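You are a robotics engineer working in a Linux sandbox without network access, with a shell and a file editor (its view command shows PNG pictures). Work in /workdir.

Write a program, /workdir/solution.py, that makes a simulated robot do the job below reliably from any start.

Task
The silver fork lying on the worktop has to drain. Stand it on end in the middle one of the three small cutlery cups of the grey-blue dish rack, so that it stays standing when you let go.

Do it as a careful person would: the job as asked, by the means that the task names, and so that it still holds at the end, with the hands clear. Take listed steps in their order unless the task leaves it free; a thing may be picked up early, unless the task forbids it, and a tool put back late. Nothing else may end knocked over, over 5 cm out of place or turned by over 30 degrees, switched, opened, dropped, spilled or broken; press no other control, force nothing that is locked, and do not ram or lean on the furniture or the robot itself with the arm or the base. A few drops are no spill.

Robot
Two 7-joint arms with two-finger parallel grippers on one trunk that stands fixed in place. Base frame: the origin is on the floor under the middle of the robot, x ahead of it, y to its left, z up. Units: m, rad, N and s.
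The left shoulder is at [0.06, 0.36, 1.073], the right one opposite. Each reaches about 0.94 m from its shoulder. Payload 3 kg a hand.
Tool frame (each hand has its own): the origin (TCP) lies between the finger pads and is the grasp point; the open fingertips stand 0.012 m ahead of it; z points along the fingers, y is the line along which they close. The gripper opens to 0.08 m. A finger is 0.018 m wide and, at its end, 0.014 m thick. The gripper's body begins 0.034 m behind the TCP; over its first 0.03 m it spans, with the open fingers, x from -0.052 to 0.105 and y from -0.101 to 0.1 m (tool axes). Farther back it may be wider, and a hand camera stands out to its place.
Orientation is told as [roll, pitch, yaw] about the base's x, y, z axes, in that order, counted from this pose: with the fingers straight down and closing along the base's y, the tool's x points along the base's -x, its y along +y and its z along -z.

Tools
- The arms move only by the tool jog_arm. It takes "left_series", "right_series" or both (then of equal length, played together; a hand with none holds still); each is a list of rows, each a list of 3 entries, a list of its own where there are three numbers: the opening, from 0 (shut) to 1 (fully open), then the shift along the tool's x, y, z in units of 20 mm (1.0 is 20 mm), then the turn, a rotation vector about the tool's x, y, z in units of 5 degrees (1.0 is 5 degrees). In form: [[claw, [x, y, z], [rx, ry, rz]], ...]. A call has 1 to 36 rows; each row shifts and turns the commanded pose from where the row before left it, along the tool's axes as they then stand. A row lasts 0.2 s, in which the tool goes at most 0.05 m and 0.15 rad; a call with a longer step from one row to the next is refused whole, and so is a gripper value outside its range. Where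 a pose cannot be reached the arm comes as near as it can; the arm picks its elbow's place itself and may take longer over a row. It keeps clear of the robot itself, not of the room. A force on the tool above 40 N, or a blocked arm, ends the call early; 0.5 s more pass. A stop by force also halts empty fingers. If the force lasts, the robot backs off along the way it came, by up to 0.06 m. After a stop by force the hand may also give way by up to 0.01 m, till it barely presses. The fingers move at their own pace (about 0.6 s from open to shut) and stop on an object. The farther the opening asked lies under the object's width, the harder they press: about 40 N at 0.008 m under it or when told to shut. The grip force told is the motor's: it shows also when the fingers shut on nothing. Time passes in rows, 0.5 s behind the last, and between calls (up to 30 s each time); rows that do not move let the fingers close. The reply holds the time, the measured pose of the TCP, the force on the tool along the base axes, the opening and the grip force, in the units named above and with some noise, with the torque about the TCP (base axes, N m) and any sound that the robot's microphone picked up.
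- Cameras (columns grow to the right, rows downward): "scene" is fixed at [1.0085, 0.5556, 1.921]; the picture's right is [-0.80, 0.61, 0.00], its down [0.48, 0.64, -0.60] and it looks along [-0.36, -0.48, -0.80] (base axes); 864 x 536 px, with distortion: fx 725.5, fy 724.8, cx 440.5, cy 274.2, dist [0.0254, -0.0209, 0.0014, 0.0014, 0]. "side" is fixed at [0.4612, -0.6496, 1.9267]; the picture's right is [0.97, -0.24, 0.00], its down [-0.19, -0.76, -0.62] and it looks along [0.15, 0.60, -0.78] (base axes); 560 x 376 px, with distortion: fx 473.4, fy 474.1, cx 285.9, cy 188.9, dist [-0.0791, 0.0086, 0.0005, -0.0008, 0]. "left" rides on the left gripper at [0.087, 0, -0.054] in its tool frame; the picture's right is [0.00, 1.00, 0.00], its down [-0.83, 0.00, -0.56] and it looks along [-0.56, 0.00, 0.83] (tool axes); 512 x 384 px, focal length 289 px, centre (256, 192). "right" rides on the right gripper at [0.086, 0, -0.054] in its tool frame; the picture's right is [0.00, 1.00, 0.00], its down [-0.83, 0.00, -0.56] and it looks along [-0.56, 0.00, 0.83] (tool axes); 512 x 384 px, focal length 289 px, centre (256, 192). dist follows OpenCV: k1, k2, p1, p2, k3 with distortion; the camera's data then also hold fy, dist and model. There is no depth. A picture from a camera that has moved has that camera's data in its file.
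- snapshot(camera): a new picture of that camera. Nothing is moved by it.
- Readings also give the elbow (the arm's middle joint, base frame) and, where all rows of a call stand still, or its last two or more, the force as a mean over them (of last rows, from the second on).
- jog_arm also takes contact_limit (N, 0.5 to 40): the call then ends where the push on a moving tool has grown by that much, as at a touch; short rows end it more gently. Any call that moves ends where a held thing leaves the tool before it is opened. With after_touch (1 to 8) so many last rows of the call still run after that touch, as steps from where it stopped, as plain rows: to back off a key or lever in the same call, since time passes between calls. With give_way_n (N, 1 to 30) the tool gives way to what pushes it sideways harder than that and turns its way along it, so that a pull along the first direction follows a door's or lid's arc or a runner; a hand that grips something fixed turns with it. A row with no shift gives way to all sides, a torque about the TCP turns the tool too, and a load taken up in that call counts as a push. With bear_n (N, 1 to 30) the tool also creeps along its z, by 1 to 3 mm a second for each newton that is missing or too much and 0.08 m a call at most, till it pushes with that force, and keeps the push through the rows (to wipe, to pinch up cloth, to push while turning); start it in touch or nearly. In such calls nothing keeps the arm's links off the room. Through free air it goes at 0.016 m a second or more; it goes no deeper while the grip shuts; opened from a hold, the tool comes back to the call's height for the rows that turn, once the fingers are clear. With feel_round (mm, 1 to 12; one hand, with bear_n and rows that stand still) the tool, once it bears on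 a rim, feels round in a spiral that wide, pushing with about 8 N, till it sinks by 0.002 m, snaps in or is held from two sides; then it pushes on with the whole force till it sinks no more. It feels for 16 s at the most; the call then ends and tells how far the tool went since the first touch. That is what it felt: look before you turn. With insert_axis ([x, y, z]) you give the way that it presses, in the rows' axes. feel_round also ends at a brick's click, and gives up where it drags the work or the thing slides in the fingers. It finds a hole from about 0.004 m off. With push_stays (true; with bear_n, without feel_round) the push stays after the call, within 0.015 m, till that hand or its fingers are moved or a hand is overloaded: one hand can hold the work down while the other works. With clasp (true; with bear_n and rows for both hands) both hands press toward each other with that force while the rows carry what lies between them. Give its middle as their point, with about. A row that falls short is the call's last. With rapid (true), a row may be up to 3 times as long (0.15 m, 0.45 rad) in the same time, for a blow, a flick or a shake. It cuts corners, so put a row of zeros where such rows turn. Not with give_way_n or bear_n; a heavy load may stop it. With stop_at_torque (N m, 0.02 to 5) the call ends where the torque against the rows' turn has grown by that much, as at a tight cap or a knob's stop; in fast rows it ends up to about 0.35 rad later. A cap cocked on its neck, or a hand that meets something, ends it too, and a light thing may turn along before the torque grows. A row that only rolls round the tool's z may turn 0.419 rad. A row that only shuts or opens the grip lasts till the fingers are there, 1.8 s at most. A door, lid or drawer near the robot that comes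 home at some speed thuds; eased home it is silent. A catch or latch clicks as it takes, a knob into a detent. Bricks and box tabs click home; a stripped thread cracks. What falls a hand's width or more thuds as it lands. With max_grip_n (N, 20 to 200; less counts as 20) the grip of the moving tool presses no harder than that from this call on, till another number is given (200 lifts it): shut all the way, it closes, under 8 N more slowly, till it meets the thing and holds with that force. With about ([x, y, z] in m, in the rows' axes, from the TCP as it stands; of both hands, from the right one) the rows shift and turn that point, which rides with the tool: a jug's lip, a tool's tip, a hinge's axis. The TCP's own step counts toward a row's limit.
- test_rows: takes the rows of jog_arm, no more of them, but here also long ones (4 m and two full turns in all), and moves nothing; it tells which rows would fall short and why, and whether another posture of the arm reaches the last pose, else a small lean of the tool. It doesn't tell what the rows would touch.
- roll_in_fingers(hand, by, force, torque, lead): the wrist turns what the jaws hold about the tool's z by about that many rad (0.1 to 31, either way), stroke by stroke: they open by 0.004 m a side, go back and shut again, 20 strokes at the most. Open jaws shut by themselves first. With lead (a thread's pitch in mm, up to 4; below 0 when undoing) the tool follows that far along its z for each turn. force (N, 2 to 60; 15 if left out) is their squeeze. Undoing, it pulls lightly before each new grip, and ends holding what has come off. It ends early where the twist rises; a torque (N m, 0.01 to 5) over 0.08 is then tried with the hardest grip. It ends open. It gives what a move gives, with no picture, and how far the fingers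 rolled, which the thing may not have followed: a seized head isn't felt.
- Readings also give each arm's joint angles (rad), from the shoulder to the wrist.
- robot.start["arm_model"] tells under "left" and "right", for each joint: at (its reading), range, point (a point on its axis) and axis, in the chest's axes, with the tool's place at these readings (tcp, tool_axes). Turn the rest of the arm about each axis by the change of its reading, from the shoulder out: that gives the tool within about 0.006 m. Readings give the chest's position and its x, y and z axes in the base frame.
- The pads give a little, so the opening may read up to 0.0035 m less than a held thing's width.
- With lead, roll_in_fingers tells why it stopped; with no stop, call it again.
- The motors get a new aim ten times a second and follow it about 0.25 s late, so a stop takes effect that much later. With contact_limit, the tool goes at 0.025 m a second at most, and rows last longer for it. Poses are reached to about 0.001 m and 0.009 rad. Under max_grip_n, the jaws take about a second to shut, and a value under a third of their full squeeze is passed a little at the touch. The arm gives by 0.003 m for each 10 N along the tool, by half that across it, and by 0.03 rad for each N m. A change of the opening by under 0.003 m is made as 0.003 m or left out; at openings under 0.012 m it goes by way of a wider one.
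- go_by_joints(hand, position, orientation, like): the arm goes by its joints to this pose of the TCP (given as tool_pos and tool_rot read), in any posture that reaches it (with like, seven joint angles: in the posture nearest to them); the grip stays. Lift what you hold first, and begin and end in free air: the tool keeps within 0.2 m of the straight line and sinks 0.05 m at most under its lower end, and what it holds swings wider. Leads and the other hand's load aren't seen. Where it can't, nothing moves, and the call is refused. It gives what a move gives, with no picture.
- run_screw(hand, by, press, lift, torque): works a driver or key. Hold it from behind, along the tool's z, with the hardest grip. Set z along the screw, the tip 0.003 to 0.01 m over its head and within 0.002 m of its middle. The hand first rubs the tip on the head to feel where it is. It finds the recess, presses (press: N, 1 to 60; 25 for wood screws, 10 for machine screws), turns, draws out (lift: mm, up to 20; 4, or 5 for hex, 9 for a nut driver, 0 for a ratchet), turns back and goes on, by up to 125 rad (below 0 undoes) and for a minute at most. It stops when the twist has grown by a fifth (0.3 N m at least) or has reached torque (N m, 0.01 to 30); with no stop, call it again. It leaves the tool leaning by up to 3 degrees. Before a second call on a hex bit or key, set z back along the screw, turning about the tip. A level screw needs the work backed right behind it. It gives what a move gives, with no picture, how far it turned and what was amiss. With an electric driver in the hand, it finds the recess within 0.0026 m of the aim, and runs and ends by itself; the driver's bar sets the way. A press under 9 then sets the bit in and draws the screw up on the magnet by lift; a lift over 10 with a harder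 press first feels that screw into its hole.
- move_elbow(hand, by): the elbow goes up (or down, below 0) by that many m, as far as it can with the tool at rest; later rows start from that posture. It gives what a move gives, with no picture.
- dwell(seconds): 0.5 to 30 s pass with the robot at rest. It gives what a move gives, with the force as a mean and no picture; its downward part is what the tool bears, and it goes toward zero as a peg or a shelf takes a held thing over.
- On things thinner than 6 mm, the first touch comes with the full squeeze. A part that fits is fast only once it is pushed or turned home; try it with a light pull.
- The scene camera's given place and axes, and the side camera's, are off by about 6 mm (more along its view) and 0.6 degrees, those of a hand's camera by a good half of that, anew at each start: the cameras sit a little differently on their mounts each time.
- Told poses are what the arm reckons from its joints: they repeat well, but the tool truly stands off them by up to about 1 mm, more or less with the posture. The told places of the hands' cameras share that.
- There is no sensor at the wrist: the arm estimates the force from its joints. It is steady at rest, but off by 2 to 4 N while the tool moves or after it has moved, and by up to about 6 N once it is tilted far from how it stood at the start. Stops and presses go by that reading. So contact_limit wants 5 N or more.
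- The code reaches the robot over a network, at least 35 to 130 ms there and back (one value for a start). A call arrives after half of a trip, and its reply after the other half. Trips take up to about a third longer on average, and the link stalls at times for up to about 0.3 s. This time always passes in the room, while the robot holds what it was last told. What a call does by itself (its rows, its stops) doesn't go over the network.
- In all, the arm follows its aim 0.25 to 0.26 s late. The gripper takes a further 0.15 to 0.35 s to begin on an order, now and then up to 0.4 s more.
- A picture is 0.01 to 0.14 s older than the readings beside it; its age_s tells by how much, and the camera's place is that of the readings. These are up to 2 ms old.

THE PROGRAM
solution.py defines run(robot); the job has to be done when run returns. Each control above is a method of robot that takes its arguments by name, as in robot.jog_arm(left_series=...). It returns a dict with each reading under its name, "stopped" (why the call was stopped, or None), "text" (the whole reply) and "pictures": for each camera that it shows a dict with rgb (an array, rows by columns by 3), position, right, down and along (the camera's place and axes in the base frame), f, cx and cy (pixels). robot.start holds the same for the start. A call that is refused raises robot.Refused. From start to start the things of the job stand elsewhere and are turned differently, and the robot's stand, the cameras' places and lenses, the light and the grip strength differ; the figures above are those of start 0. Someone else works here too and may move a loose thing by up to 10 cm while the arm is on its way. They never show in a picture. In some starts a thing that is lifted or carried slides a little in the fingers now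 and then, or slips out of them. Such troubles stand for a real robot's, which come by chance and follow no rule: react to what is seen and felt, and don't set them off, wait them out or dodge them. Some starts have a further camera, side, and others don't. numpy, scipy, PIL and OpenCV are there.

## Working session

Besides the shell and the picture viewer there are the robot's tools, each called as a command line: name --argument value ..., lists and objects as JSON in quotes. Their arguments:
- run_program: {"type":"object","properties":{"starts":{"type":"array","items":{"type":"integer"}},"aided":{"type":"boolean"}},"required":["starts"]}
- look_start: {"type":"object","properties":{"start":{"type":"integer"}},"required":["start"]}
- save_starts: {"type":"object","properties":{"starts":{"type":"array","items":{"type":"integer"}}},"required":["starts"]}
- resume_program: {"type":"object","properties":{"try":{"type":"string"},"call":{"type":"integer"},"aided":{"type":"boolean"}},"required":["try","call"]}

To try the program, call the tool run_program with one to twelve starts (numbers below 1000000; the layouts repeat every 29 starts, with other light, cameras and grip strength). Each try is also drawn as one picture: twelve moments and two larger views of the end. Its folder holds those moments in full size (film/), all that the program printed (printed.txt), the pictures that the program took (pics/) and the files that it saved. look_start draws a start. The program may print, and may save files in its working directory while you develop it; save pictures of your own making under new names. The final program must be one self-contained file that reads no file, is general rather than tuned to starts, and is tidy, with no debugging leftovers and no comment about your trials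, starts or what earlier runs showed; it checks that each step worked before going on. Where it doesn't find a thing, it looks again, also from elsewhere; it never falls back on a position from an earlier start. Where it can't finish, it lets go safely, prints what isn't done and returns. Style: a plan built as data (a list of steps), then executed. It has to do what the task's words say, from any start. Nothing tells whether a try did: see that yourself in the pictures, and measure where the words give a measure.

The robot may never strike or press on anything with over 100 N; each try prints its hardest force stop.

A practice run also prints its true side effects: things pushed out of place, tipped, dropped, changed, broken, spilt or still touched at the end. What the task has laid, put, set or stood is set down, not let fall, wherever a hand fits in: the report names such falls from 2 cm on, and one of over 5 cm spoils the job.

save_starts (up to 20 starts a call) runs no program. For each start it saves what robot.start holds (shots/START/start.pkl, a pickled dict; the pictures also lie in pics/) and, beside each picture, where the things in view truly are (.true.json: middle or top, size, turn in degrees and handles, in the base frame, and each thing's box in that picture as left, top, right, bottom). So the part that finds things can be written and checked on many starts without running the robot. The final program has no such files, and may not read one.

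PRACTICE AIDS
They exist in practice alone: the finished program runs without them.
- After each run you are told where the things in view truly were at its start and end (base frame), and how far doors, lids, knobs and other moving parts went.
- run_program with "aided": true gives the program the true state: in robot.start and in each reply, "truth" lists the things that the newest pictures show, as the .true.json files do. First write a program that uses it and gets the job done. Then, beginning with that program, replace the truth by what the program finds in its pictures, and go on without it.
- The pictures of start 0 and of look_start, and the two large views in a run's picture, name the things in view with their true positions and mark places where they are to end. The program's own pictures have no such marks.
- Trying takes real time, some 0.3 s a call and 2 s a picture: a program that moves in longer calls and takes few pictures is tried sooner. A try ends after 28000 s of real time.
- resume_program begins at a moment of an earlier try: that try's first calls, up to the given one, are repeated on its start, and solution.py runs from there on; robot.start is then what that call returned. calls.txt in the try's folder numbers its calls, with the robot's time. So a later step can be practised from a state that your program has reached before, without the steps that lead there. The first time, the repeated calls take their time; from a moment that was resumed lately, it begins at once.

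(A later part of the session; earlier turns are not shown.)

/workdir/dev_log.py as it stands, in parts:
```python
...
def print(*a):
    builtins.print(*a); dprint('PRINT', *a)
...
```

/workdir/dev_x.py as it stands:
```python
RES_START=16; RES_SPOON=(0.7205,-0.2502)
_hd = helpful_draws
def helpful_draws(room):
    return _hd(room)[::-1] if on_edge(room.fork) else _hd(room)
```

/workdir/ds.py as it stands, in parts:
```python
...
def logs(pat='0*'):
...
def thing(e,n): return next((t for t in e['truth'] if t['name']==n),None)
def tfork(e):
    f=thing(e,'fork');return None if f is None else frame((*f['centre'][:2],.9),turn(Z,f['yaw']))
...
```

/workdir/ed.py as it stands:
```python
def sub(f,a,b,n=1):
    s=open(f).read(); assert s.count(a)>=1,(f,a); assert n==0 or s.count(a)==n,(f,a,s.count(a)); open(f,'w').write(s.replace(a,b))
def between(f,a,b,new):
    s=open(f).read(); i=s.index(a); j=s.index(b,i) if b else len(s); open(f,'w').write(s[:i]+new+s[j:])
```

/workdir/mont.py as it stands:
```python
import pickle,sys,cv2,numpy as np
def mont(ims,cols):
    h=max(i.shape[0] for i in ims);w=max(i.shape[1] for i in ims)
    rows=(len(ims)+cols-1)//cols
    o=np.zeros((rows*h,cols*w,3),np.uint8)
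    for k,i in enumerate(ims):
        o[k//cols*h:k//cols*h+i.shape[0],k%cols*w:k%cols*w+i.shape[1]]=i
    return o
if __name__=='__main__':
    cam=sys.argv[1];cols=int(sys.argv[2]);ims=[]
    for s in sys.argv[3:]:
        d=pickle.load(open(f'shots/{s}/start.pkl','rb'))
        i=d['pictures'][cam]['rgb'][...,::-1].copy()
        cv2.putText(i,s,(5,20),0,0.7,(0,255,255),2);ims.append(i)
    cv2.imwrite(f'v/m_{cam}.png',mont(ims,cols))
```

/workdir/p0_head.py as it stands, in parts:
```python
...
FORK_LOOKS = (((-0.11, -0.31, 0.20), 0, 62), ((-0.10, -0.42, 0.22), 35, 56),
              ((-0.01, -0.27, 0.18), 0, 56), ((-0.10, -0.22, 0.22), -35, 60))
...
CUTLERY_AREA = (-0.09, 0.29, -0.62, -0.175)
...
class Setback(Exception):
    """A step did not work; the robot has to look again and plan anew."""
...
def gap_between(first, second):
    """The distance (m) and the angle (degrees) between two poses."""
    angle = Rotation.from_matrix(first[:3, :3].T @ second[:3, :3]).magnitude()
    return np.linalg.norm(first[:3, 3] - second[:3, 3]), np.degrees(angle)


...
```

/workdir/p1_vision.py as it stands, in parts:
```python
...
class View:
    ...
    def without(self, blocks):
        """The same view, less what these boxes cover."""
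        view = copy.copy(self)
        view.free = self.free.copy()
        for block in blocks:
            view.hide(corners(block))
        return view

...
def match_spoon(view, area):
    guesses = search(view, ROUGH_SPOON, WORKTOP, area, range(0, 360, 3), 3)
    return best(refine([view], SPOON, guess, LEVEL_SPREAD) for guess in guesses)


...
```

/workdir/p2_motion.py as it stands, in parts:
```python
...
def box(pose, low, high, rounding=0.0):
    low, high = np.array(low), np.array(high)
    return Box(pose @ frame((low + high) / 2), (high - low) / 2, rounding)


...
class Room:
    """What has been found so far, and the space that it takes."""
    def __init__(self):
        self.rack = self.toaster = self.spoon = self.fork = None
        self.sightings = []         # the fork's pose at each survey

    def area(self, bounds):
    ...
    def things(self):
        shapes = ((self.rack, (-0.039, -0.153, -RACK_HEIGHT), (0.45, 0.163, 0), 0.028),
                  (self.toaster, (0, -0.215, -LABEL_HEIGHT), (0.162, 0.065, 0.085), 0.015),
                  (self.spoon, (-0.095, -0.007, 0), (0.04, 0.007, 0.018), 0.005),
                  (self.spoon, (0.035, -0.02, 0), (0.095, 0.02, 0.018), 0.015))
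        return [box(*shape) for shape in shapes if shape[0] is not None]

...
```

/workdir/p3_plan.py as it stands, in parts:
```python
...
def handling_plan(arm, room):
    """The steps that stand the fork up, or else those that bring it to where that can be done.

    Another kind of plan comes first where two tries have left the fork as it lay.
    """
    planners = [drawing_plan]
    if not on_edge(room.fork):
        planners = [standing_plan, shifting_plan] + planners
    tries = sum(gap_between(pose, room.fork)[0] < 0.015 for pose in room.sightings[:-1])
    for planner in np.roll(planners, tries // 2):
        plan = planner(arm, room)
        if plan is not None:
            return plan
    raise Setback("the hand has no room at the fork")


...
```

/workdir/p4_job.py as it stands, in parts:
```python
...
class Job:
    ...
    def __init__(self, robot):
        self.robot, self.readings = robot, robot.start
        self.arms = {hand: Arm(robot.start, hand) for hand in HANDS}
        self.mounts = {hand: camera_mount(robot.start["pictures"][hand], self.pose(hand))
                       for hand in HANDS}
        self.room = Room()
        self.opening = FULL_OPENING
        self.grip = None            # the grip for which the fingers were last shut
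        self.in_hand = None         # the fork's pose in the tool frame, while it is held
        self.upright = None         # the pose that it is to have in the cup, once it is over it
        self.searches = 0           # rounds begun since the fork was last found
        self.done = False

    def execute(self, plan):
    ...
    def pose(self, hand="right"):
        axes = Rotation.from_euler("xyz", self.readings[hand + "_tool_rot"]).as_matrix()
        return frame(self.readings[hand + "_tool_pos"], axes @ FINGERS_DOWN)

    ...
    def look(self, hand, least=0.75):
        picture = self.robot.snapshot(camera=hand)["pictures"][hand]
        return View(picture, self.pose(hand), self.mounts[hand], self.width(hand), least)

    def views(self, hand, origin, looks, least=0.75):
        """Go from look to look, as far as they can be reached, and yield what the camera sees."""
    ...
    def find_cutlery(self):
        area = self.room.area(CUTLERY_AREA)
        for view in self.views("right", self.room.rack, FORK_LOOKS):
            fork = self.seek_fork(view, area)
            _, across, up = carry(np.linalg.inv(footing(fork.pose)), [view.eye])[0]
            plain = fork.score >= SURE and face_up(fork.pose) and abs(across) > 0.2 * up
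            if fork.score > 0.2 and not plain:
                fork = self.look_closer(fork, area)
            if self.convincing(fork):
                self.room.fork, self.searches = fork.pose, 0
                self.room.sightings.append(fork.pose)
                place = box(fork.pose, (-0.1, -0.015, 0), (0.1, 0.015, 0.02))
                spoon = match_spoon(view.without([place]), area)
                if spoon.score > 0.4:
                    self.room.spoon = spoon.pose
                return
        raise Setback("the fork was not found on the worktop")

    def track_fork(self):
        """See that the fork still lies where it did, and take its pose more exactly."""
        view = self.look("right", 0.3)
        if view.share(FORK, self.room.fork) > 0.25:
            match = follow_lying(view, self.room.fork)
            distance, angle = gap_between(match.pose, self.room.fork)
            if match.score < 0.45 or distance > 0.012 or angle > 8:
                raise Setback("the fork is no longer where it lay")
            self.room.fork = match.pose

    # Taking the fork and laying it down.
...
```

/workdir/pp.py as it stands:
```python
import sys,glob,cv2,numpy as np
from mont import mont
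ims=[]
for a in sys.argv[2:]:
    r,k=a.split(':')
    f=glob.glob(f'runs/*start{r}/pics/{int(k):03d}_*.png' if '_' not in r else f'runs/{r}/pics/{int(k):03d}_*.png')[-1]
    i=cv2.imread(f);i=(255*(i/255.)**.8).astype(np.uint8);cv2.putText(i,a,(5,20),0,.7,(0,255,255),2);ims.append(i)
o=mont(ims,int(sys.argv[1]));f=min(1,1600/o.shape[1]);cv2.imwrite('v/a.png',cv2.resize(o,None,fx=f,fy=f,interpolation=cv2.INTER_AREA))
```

View /workdir/v/a.png

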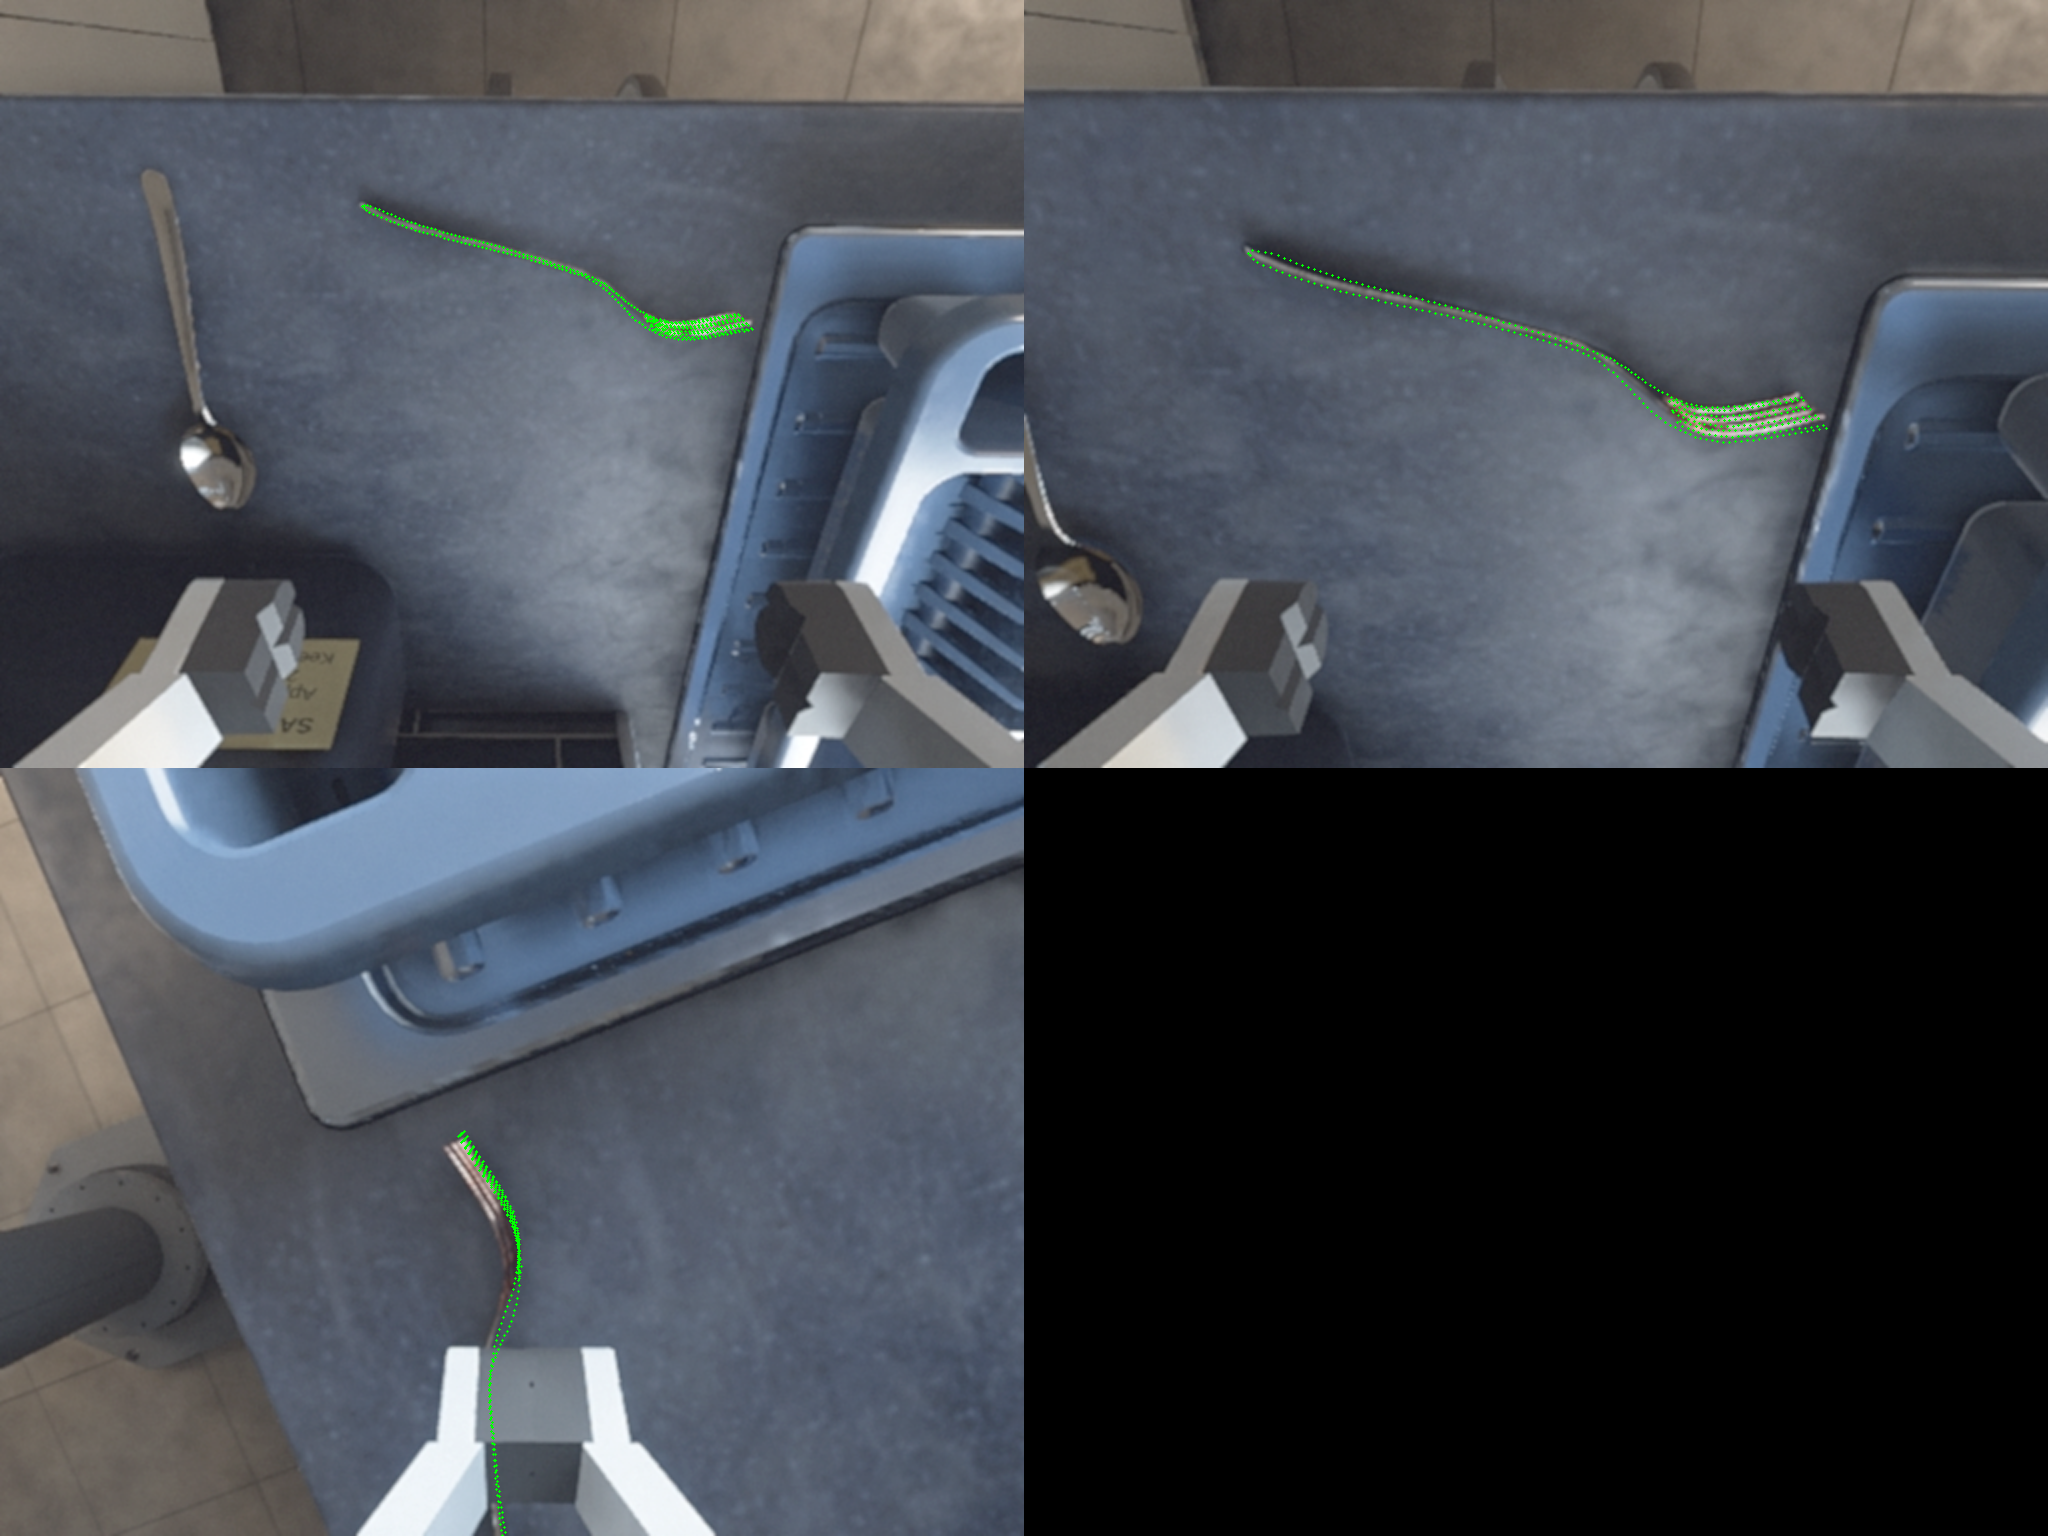

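```bash
cd /workdir; cat runs/027_start143/printed.txt; ls runs/027_start143/pics | grep right.png | tr '\n' ' '; cat dev_resume.py; cat mk.sh dv.sh
```

```text
Setback: the fork slipped out of the fingers.
Setback: the fork slipped out of the fingers.
Setback: the fork slipped out of the fingers.
Setback: the fork slipped out of the fingers.
Setback: the fork slipped out of the fingers.
Setback: the fork slipped out of the fingers.
The fork stands in the middle cup.
000_right.png 008_right.png 010_right.png 015_right.png 018_right.png 022_right.png 026_right.png 039_right.png 043_right.png 048_right.png 051_right.png 056_right.png 067_right.png 071_right.png 075_right.png 077_right.png 082_right.png 086_right.png 095_right.png 098_right.png 102_right.png 112_right.png 116_right.png 120_right.png 130_right.png 133_right.png 136_right.png 139_right.png 143_right.png 146_right.png 153_right.png 155_right.png 162_right.png 164_right.png 169_right.png 172_right.png 183_right.png 186_right.png 190_right.png 192_right.png 196_right.png 199_right.png 208_right.png 210_right.png 214_right.png 216_right.png 220_right.png 223_right.png 231_right.png 233_right.png 237_right.png 239_right.png 243_right.png 246_right.png 255_right.png 257_right.png 262_right.png 264_right.png 268_right.png 277_right.png 280_right.png 284_right.png 286_right.png 290_right.png 300_right.png 302_right.png 306_right.png 308_right.png 312_right.png 315_right.png 323_right.png 326_right.png 329_right.png 331_right.png 335_right.png 338_right.png 347_right.png 349_right.png 352_right.png 354_right.png 359_right.png 362_right.png 370_right.png 372_right.png 377_right.png 379_right.png 383_right.png 386_right.png 393_right.png 401_right.png 
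_init = Job.__init__
def _init2(self, robot):
    d = pickle.load(open('/workdir/shots/%d/start.pkl' % RES_START, 'rb'))
    class R: start = d
    _init(self, R)
    self.robot = robot; self.readings = robot.start; self.opening = self.width()
    if RES_SPOON: self.room.spoon = frame((*RES_SPOON, .9))
Job.__init__ = _init2
#!/bin/bash
cd /workdir; cat p0_head.py p1_vision.py p2_motion.py p3_plan.py p4_job.py "$@" > solution.py; python -c "import ast;ast.parse(open('solution.py').read())"
#!/bin/bash
# short view of a run's log
grep -v '^   t=' /workdir/runs/$1/dev.txt | sed "s/np.float64//g; s/'centre': //; s/'foot_top_z'/z/" | cut -c1-${2:-150}
```

View /workdir/runs/027_start143/film.png

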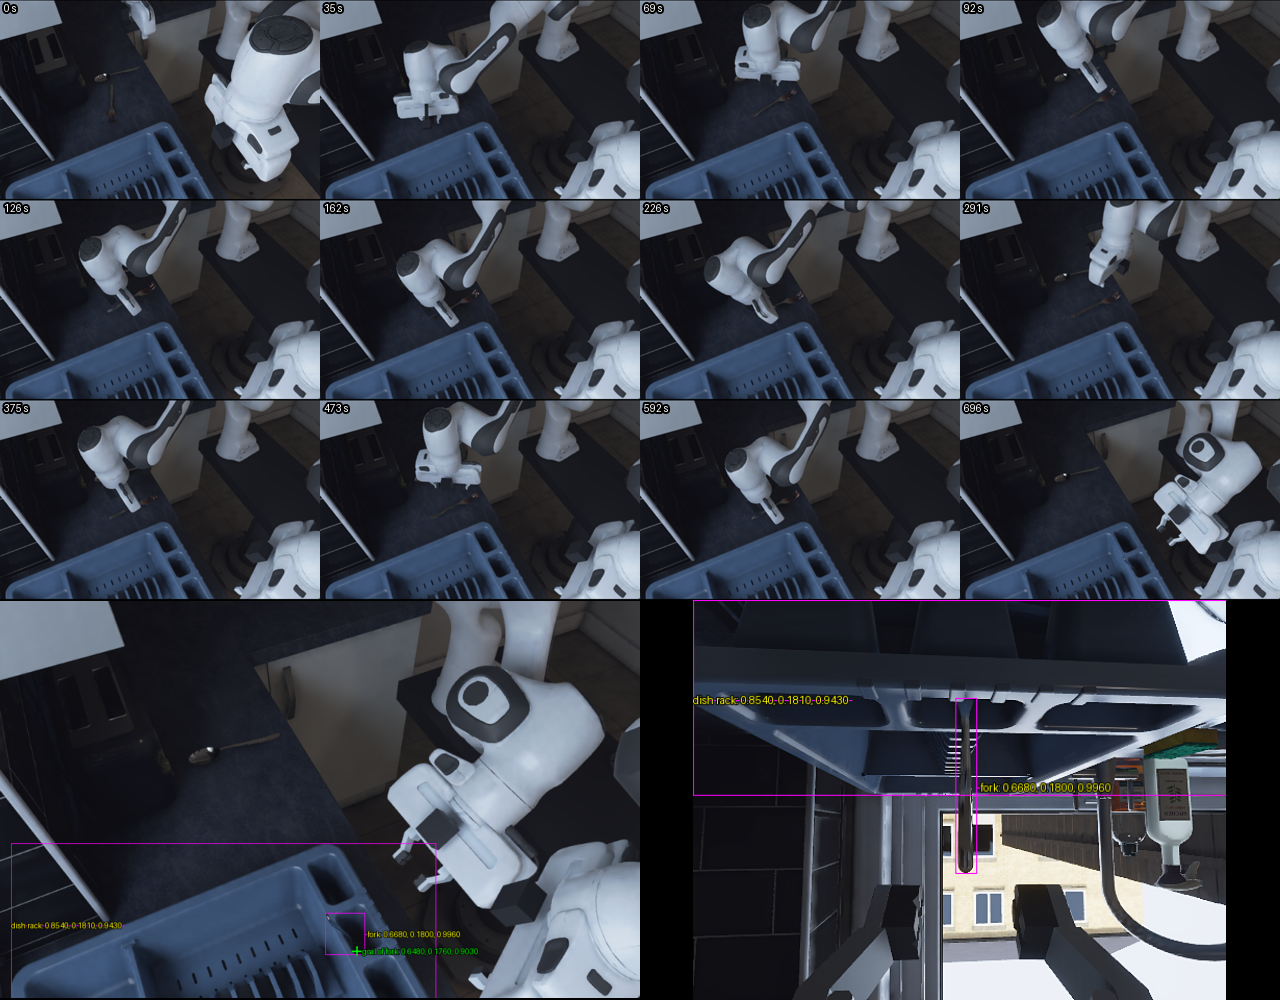

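```bash
cd /workdir; python pp.py 6 143:022 143:026 143:039 143:051 143:056 143:067 143:082 143:086 143:095 143:102 143:112 143:120 143:130 143:143 143:146 143:153 143:169 143:172 143:183 143:196 143:199 143:208 143:220 143:223 143:243 143:246 143:268 143:290 143:312 143:315; awk '{printf "%s:%s:%s ", $1,$2,substr($4,1,2)}' runs/027_start143/calls.txt | cut -c1-3000
```

```text
1:1.9:jo 2:3.1:go 3:3.1:sn 4:6.0:go 5:7.8:go 6:8.9:go 7:9.0:sn 8:10.6:go 9:10.7:sn 10:21.0:jo 11:22.9:go 12:24.6:go 13:24.7:sn 14:27.8:jo 15:27.9:sn 16:29.5:jo 17:31.7:jo 18:32.4:jo 19:32.5:sn 20:35.1:jo 21:36.2:jo 22:36.3:sn 23:39.0:go 24:40.2:go 25:41.4:go 26:42.6:go 27:44.0:go 28:45.6:jo 29:46.8:jo 30:48.3:jo 31:48.4:sn 32:50.5:go 33:50.5:sn 34:58.8:go 35:60.3:go 36:60.3:sn 37:69.5:jo 38:70.8:go 39:72.8:go 40:72.8:sn 41:76.0:jo 42:76.0:sn 43:77.8:jo 44:80.5:jo 45:81.2:jo 46:81.2:sn 47:83.7:jo 48:84.9:jo 49:86.4:jo 50:87.6:jo 51:89.3:jo 52:89.4:sn 53:91.7:go 54:93.7:go 55:93.8:sn 56:101.1:go 57:102.5:go 58:102.6:sn 59:112.5:jo 60:114.4:go 61:114.4:sn 62:117.7:jo 63:117.7:sn 64:119.5:jo 65:122.0:jo 66:122.7:jo 67:122.8:sn 68:125.0:jo 69:126.2:jo 70:126.2:sn 71:128.5:go 72:130.9:jo 73:132.4:jo 74:134.0:jo 75:135.9:jo 76:136.0:sn 77:137.8:go 78:137.8:sn 79:144.4:go 80:144.4:sn 81:153.2:jo 82:155.0:go 83:155.0:sn 84:158.8:jo 85:161.6:jo 86:162.3:jo 87:164.2:jo 88:165.8:jo 89:167.8:jo 90:167.8:sn 91:169.8:go 92:169.9:sn 93:177.0:go 94:178.5:go 95:178.5:sn 96:188.4:jo 97:190.4:go 98:190.5:sn 99:194.3:jo 100:196.9:jo 101:197.6:jo 102:199.6:jo 103:201.1:jo 104:202.9:jo 105:202.9:sn 106:204.8:go 107:204.8:sn 108:212.4:go 109:212.4:sn 110:220.4:jo 111:222.5:go 112:222.6:sn 113:225.8:jo 114:225.9:sn 115:227.7:jo 116:230.0:jo 117:230.7:jo 118:230.8:sn 119:232.8:jo 120:234.0:jo 121:234.0:sn 122:237.1:go 123:238.6:jo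 124:240.6:jo 125:240.6:sn 126:242.7:go 127:242.7:sn 128:250.5:go 129:250.6:sn 130:259.2:jo 131:261.3:go 132:263.3:go 133:265.3:go 134:267.4:go 135:267.4:sn 136:270.6:jo 137:270.6:sn 138:272.4:jo 139:275.2:jo 140:276.0:jo 141:276.0:sn 142:278.3:jo 143:279.5:jo 144:279.5:sn 145:281.9:go 146:284.2:jo 147:285.8:jo 148:287.4:jo 149:288.9:jo 150:288.9:sn 151:291.4:go 152:293.5:go 153:295.6:go 154:295.6:sn 155:301.7:go 156:303.1:go 157:303.2:sn 158:312.6:jo 159:314.6:go 160:314.6:sn 161:317.8:jo 162:317.9:sn 163:319.8:jo 164:322.4:jo 165:323.1:jo 166:323.2:sn 167:325.4:jo 168:326.5:jo 169:326.6:sn 170:329.0:go 171:331.4:jo 172:332.9:jo 173:334.5:jo 174:336.7:jo 175:336.7:sn 176:338.5:go 177:338.6:sn 178:347.0:go 179:347.1:sn 180:356.3:jo 181:358.3:go 182:358.3:sn 183:361.6:jo 184:361.6:sn 185:363.4:jo 186:366.0:jo 187:366.7:jo 188:366.8:sn 189:369.1:jo 190:370.2:jo 191:370.3:sn 192:372.7:go 193:374.3:jo 194:375.4:jo 195:377.4:jo 196:377.4:sn 197:379.2:go 198:379.3:sn 199:388.0:go 200:388.1:sn 201:397.9:jo 202:399.9:go 203:399.9:sn 204:403.1:jo 205:403.1:sn 206:405.0:jo 207:407.4:jo 208:408.2:jo 209:408.2:sn 210:410.5:jo 211:411.6:jo 212:411.7:sn 213:414.3:go 214:416.9:jo 215:418.4:jo 216:420.0:jo 217:422.1:jo 218:422.2:sn 219:424.1:go 220:424.2:sn 221:432.6:go 222:432.6:sn 223:441.7:jo 224:443.1:go 225:445.0:go 226:445.0:sn 227:448.3:jo 228:448.3:sn 229:450.2:jo 230:452.4:jo 231:453.2:jo 232:453.2:sn 233:455.5:jo 234:456.7:jo 235:458.3:jo 236:459.4:jo 237:461.2:jo 238:461.2:sn 239:463.5:go 240:464.8:go 241:464.8:sn 242:473.4:go 243:473.5:sn 244:483.0:j
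```

View /workdir/v/a.png

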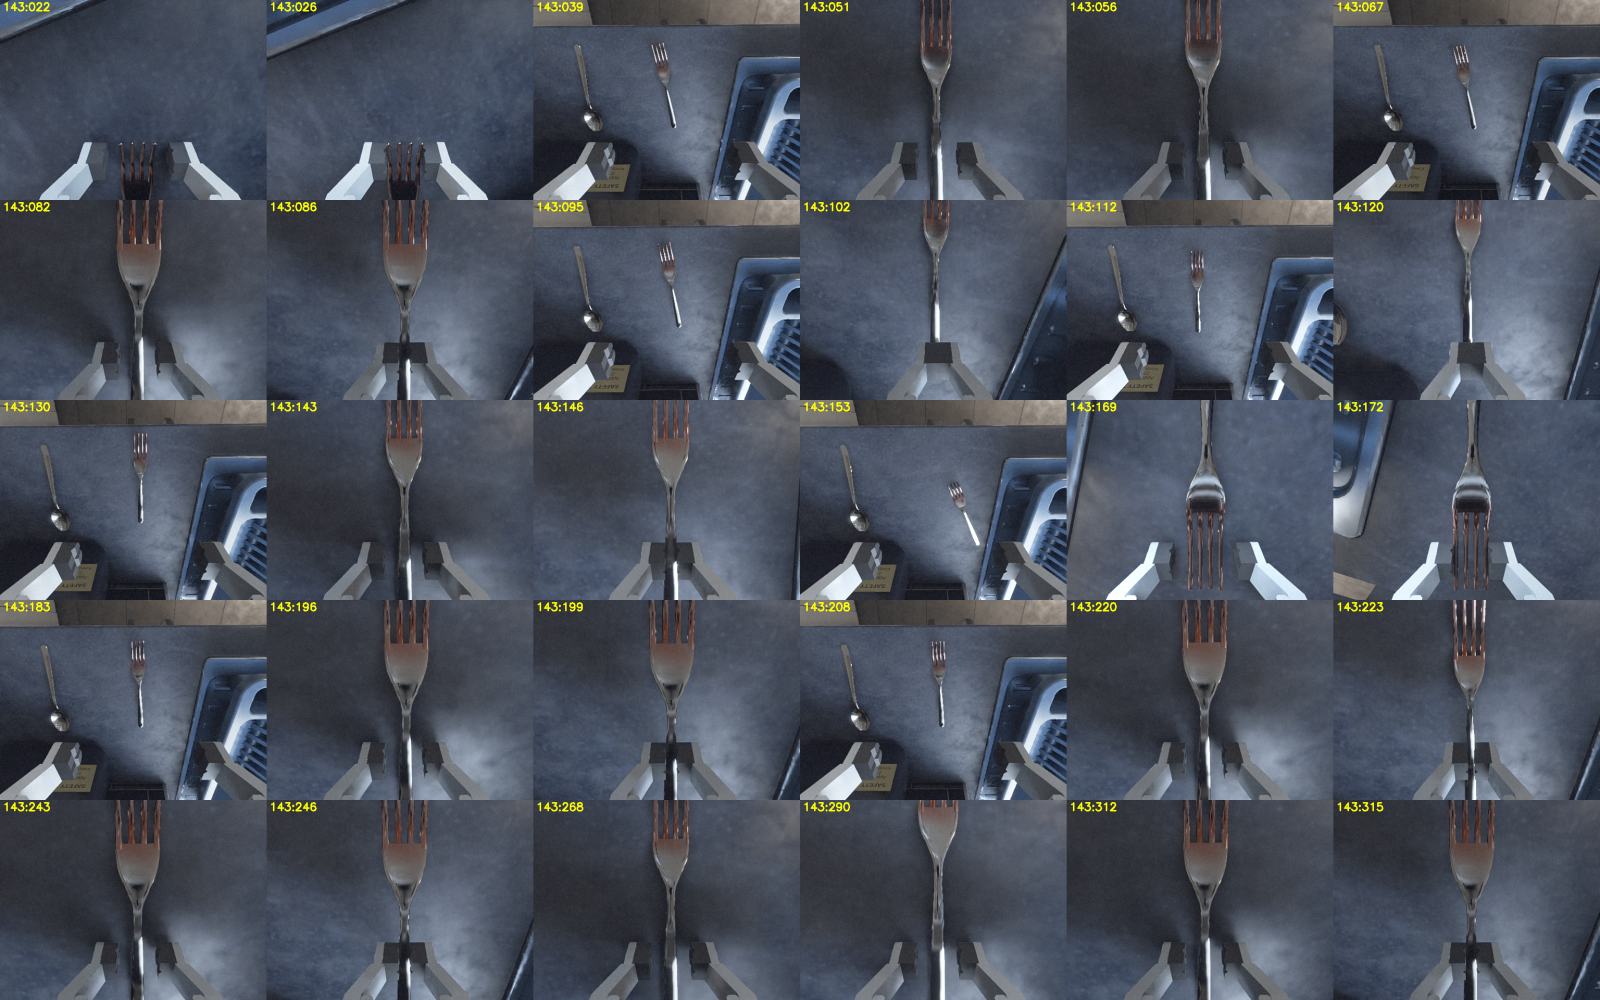

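```bash
cd /workdir; mkdir -p bak/v2; cp p0_head.py p1_vision.py p2_motion.py p3_plan.py p4_job.py bak/v2/; cat > e98.py <<'E'
from ed import *
sub('p2_motion.py','''        self.sightings = []         # the fork's pose at each survey
''','''        self.sighting = None        # the fork's pose at the last survey
        self.stalls = 0             # surveys in a row that have found it where it lay before

    def note_fork(self, pose):
        unmoved = self.sighting is not None and gap_between(pose, self.sighting)[0] < 0.015
        self.stalls = self.stalls + 1 if unmoved else 0
        self.fork = self.sighting = pose
''')
sub('p3_plan.py','''    tries = sum(gap_between(pose, room.fork)[0] < 0.015 for pose in room.sightings[:-1])
    for planner in np.roll(planners, tries // 2):
''','''    for planner in np.roll(planners, room.stalls // 2):
''')
sub('p3_plan.py','where two tries have left the fork as it lay.','where two tries in a row have left the fork as it lay.')
sub('p4_job.py','''        area = self.room.area(CUTLERY_AREA)
        for view in self.views("right", self.room.rack, FORK_LOOKS):
''','''        """Find the fork and the spoon; when the job has stalled, begin with another look."""
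        area = self.room.area(CUTLERY_AREA)
        first = self.room.stalls % len(FORK_LOOKS)
        for view in self.views("right", self.room.rack, FORK_LOOKS[first:] + FORK_LOOKS[:first]):
''')
sub('p4_job.py','''                self.room.fork, self.searches = fork.pose, 0
                self.room.sightings.append(fork.pose)
''','''                self.searches = 0
                self.room.note_fork(fork.pose)
''')
sub('p4_job.py','''take its pose more exactly."""
''','''take its pose more exactly.

        Surveys that keep agreeing on its place count for more than this partial view.
        """
''')
sub('p4_job.py','''            if match.score < 0.45 or distance > 0.012 or angle > 8:
                raise Setback("the fork is no longer where it lay")
            self.room.fork = match.pose
''','''            if match.score > 0.45 and distance < 0.012 and angle < 8:
                self.room.fork = match.pose
            elif self.room.stalls < 2:
                raise Setback("the fork is no longer where it lay")
''')
E
python e98.py; ./mk.sh dev_log.py; grep -n sightings *.py | grep -v "^final\|^e9" | head
```

```text
(no output)
```

save_starts --starts '[144]'

```text
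shots/144: start.pkl, pics/000_scene.true.json, pics/000_right.true.json, pics/000_left.true.json, pics/000_side.true.json
```

```bash
cd /workdir; printf '\nRES_START, RES_SPOON = 144, None\n' > dev_x.py; ./mk.sh dev_log.py dev_x.py dev_resume.py
```

```text
(no output)
```

resume_program --try "027_start144" --call 58

```text
start 144: the program ran to its end; ended at 333 s after 113 calls; force stops 0; side effects: none; picture: runs/029_start144/film.png
truly, at the start (base frame, m): fork middle [0.664, -0.124, 0.911], turned 89.0 degrees; second cutlery cup top [0.698, 0.176, 0.903], turned -90.0 degrees; spoon middle [0.72, -0.3, 0.909], turned 0.0 degrees; waste knob middle [0.699, 0.501, 0.91], turned to 70.0 degrees (shut 0.0, open 70.0); dish rack middle [0.904, 0.181, 0.943], turned -90.0 degrees; toaster middle [0.932, -0.345, 0.993], turned -90.0 degrees
truly, at the end (base frame, m): fork middle [0.718, 0.183, 0.996], turned -174.0 degrees; second cutlery cup top [0.698, 0.176, 0.903], turned -90.0 degrees; dish rack middle [0.904, 0.181, 0.943], turned -90.0 degrees; waste knob middle [0.699, 0.501, 0.91], turned to 70.0 degrees (shut 0.0, open 70.0)
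truly, parts that move: waste knob turns from 0 (shut) to 70 (open) degrees: 70 at the start, 70 to 70 on the way, 70 at the end; toaster lever slides from 0 (shut) to 56 (open) mm: -0 at the start, -0 to -0 on the way, -0 at the end; right pan cupboard door turns from 0 (shut) to 88 (open) degrees: 0 at the start, 0 to 0 on the way, 0 at the end
Setback: the fork was not found on the worktop.
Setback: the fork is no longer where it lay.
Setback: the fork is no longer where it lay.
The fork stands in the middle cup.
```

```bash
cd /workdir; ./dv.sh 029_start144 120 | grep -v "look \|open_to\|find_rack\|find_toaster"
```

```text
STEP let_go []
STEP lift_clear []
      M match_rack 0.73 [0.6963, 0.1811, 0.988] -0.4  
      M match_toaster 0.89 [0.8506, -0.2705, 1.005] 0.4  
STEP find_cutlery []
      M match_fork 0.30 [0.6699, -0.1067, 0.9132] 72.4 DOWN 
      M match_fork 0.36 [0.6713, -0.1091, 0.9132] 71.1 DOWN 
      M match_fork 0.30 [0.6686, -0.1105, 0.9132] 71.5 DOWN 
      M match_fork 0.38 [0.6716, -0.1074, 0.9132] 71.2 DOWN 
      M match_fork 0.25 [0.7984, 0.0137, 0.9] -5.9  
      M match_fork 0.22 [0.8821, -0.0044, 0.9] -176.1  
      M match_fork 0.27 [0.6693, -0.1103, 0.9132] 72.5 DOWN 
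      M match_fork 0.39 [0.6714, -0.1096, 0.9132] 71.2 DOWN 
PRINT Setback: the fork was not found on the worktop.
STEP let_go []
STEP lift_clear []
      M follow_rack 0.56 [0.6987, 0.1815, 0.988] -0.0  moved 2.4 mm 0.4 deg
STEP find_cutlery []
      M match_fork 0.32 [0.6701, -0.1079, 0.9132] 71.9 DOWN 
      M match_fork 0.38 [0.6717, -0.1072, 0.9132] 71.4 DOWN 
      M match_spoon 0.58 [0.7138, -0.2975, 0.9] -0.8  
STEP travel ['right', [0.26, 0.25, 0.01, 2.07, 0.89, 0.66, 1.49]]
STEP close_in [Grip(along=-0.045, facing=1, tilt=35), 0.02]
      M follow_lying 0.30 [0.6668, -0.11, 0.9132] 71.6 DOWN  share 1.00
PRINT Setback: the fork is no longer where it lay.
STEP let_go []
STEP lift_clear []
      M follow_rack 0.55 [0.6988, 0.1816, 0.988] -0.0  moved 2.5 mm 0.4 deg
STEP find_cutlery []
      M match_fork 0.32 [0.6701, -0.1057, 0.9132] 72.0 DOWN 
      M match_fork 0.70 [0.6813, -0.1098, 0.9102] 68.7 DOWN 
      M match_fork 0.35 [0.67, -0.1082, 0.9132] 72.1 DOWN 
      M match_fork 0.58 [0.6798, -0.1126, 0.9102] 68.3 DOWN 
      M match_spoon 0.57 [0.7202, -0.2983, 0.9] -1.3  
STEP travel ['right', [0.78, 0.42, -0.45, 1.8, 0.86, 0.75, 1.77]]
STEP press_on [0.05, 0, 30]
      M follow_lying 0.70 [0.6669, -0.1162, 0.9102] 61.3 DOWN  share 0.58
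PRINT Setback: the fork is no longer where it lay.
STEP let_go []
STEP lift_clear []
      M follow_rack 0.56 [0.6988, 0.1816, 0.988] -0.1  moved 2.4 mm 0.4 deg
STEP find_cutlery []
      M match_fork 0.29 [0.6688, -0.1096, 0.9132] 71.6 DOWN 
      M match_fork 0.61 [0.679, -0.1098, 0.9102] 66.7 DOWN 
      M match_fork 0.37 [0.6713, -0.1072, 0.9132] 71.3 DOWN 
      M match_fork 0.60 [0.68, -0.1115, 0.9102] 68.6 DOWN 
      M match_spoon 0.67 [0.7157, -0.2985, 0.9] -0.1  
STEP travel ['right', [0.78, 0.42, -0.45, 1.79, 0.85, 0.76, 1.76]]
STEP press_on [0.05, 0, 30]
      M follow_lying 0.69 [0.667, -0.1159, 0.9102] 61.3 DOWN  share 0.59
STEP draw [[0.03, -0.01, 0.0]]
STEP lift_clear []
STEP let_go []
STEP lift_clear []
      M follow_rack 0.55 [0.6988, 0.1817, 0.988] -0.0  moved 2.5 mm 0.4 deg
STEP find_cutlery []
      M match_fork 0.55 [0.6851, -0.1191, 0.9] 70.3  
      M match_fork 0.64 [0.683, -0.1184, 0.9] 69.4  
      M match_spoon 0.39 [0.9052, -0.3536, 0.9] -100.2  
STEP travel ['right', [0.94, 0.38, -0.72, 1.93, 0.62, 0.86, 1.81]]
STEP press_on [-0.05, 0, 15]
      M follow_lying 0.81 [0.6833, -0.1199, 0.9] 69.2   share 0.63
STEP draw [[0.03, -0.01, 0.0]]
STEP lift_clear []
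STEP let_go []
STEP lift_clear []
      M follow_rack 0.55 [0.6988, 0.1817, 0.988] 0.0  moved 2.5 mm 0.4 deg
STEP find_cutlery []
      M match_fork 0.51 [0.7033, -0.1275, 0.9] 83.2  
      M match_spoon 0.46 [0.7221, -0.2984, 0.9] -1.8  
STEP travel ['right', [0.29, 0.4, -0.09, 1.82, 0.71, 0.88, 1.45]]
STEP close_in [Grip(along=-0.03, facing=1, tilt=30), 0.02]
      M follow_lying 0.81 [0.7037, -0.1279, 0.9] 82.6   share 1.00
STEP close_in [Grip(along=-0.03, facing=1, tilt=30), 0.006]
      M follow_lying 0.82 [0.704, -0.1273, 0.9] 82.3   share 0.71
STEP feel_for_worktop []
STEP take_hold [Grip(along=-0.03, facing=1, tilt=30)]
      M follow_lying 0.83 [0.7037, -0.1274, 0.9] 82.5   share 0.61
STEP rise [0.035]
STEP check_hold []
      M follow_held 0.88 [0.7036, -0.1275, 0.9354] 82.4  moved 0.5 mm 1.3 deg share 0.48
STEP carry_to_cup []
STEP aim_at_cup []
      M follow_rack 0.55 [0.6986, 0.1809, 0.988] -0.0  moved 2.2 mm 0.4 deg
      M follow_held 0.80 [0.709, 0.1828, 1.1111] 15.7  moved 1.9 mm 1.4 deg share 0.51
STEP lower_into_cup []
STEP let_go []
STEP withdraw []
STEP check_standing []
      M match_standing 0.77 [0.7358, 0.1827, 0.9934] -171.7  lean 12
STEP let_go []
STEP lift_clear []
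PRINT The fork stands in the middle cup.
```

```bash
cd /workdir; cat > t36.py <<'E'
from ds import *
rows=[]
for n,L in logs('02[4-9]*'):
    for e in L:
        if e['action']=='find_cutlery' and e['hand']=='right' and e['room'].get('rack') is not None:
            rows.append((n,e))
print(len(rows))
rng=np.random.default_rng(0)
for i in rng.permutation(len(rows))[:45]:
    n,e=rows[i];r=Room();r.rack,r.toaster=e['room']['rack'],e['room']['toaster']
    v=view(e);area=r.area(CUTLERY_AREA);f=tfork(e)
    pl=[] if f is None else [box(f,(-.1,-.015,0),(.1,.015,.02))]
    a=match_spoon(v.without(pl),area);b=match_spoon(v.without(pl+r.things()),area)
    s=thing(e,'spoon')
    d=lambda m: -1 if s is None else np.hypot(*(m.pose[:2,3]-s['centre'][:2]))*1e3
    print(n,'%.2f %4.0f | %.2f %4.0f'%(a.score,d(a),b.score,d(b)))
E
timeout 550 python t36.py
```

```text
185
029_start144 0.34   -1 | 0.34   -1
025_start133 0.63    0 | 0.63    0
025_start124 0.55    1 | 0.55    1
026_start112 0.54    3 | 0.54    3
026_start119 0.58    4 | 0.58    4
026_start134 0.63    5 | 0.63    5
026_start119 0.59    2 | 0.59    2
026_start119 0.53    6 | 0.53    6
024_start115 0.58    2 | 0.58    2
026_start108 0.63    1 | 0.63    1
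025_start124 0.51    4 | 0.51    4
025_start124 0.50    3 | 0.50    3
025_start133 0.63    0 | 0.63    0
029_start144 0.47   -1 | 0.45   -1
025_start133 0.36  307 | 0.36  307
024_start116 0.56    1 | 0.56    2
026_start119 0.57    5 | 0.57    5
026_start126 0.57    5 | 0.57    5
025_start130 0.60    2 | 0.60    2
029_start144 0.48   -1 | 0.48   -1
029_start144 0.44   -1 | 0.44   -1
025_start133 0.50    4 | 0.50    5
026_start119 0.59    2 | 0.59    2
026_start119 0.55    3 | 0.55    3
024_start116 0.54    1 | 0.54    1
025_start112 0.50    2 | 0.50    2
024_start120 0.60    1 | 0.60    1
026_start119 0.50    5 | 0.50    5
025_start114 0.60    7 | 0.60    7
026_start119 0.55    5 | 0.55    5
026_start118 0.60    2 | 0.60    2
026_start126 0.54    3 | 0.54    3
026_start112 0.53    2 | 0.53    2
025_start124 0.59    6 | 0.59    6
026_start108 0.62    1 | 0.62    1
024_start120 0.62    3 | 0.62    3
026_start126 0.55    4 | 0.55    4
026_start119 0.64    6 | 0.64    6
025_start114 0.63    3 | 0.63    3
025_start133 0.39  310 | 0.39  310
029_start144 0.57   -1 | 0.57   -1
025_start112 0.52    2 | 0.52    2
025_start124 0.62    6 | 0.62    6
025_start112 0.53    3 | 0.53    3
026_start133 0.57    2 | 0.57    2
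```

```bash
cd /workdir; sed -i 's/if spoon.score > 0.4:/if spoon.score > 0.43:/' p4_job.py; ./mk.sh; cp solution.py final_v3.py; md5sum solution.py; awk 'length>100' solution.py | wc -l; grep -n "truth\|open(\|pickle" solution.py
```

```text
2829ba21f5eee5dc972488e221e3461f  solution.py
0
```

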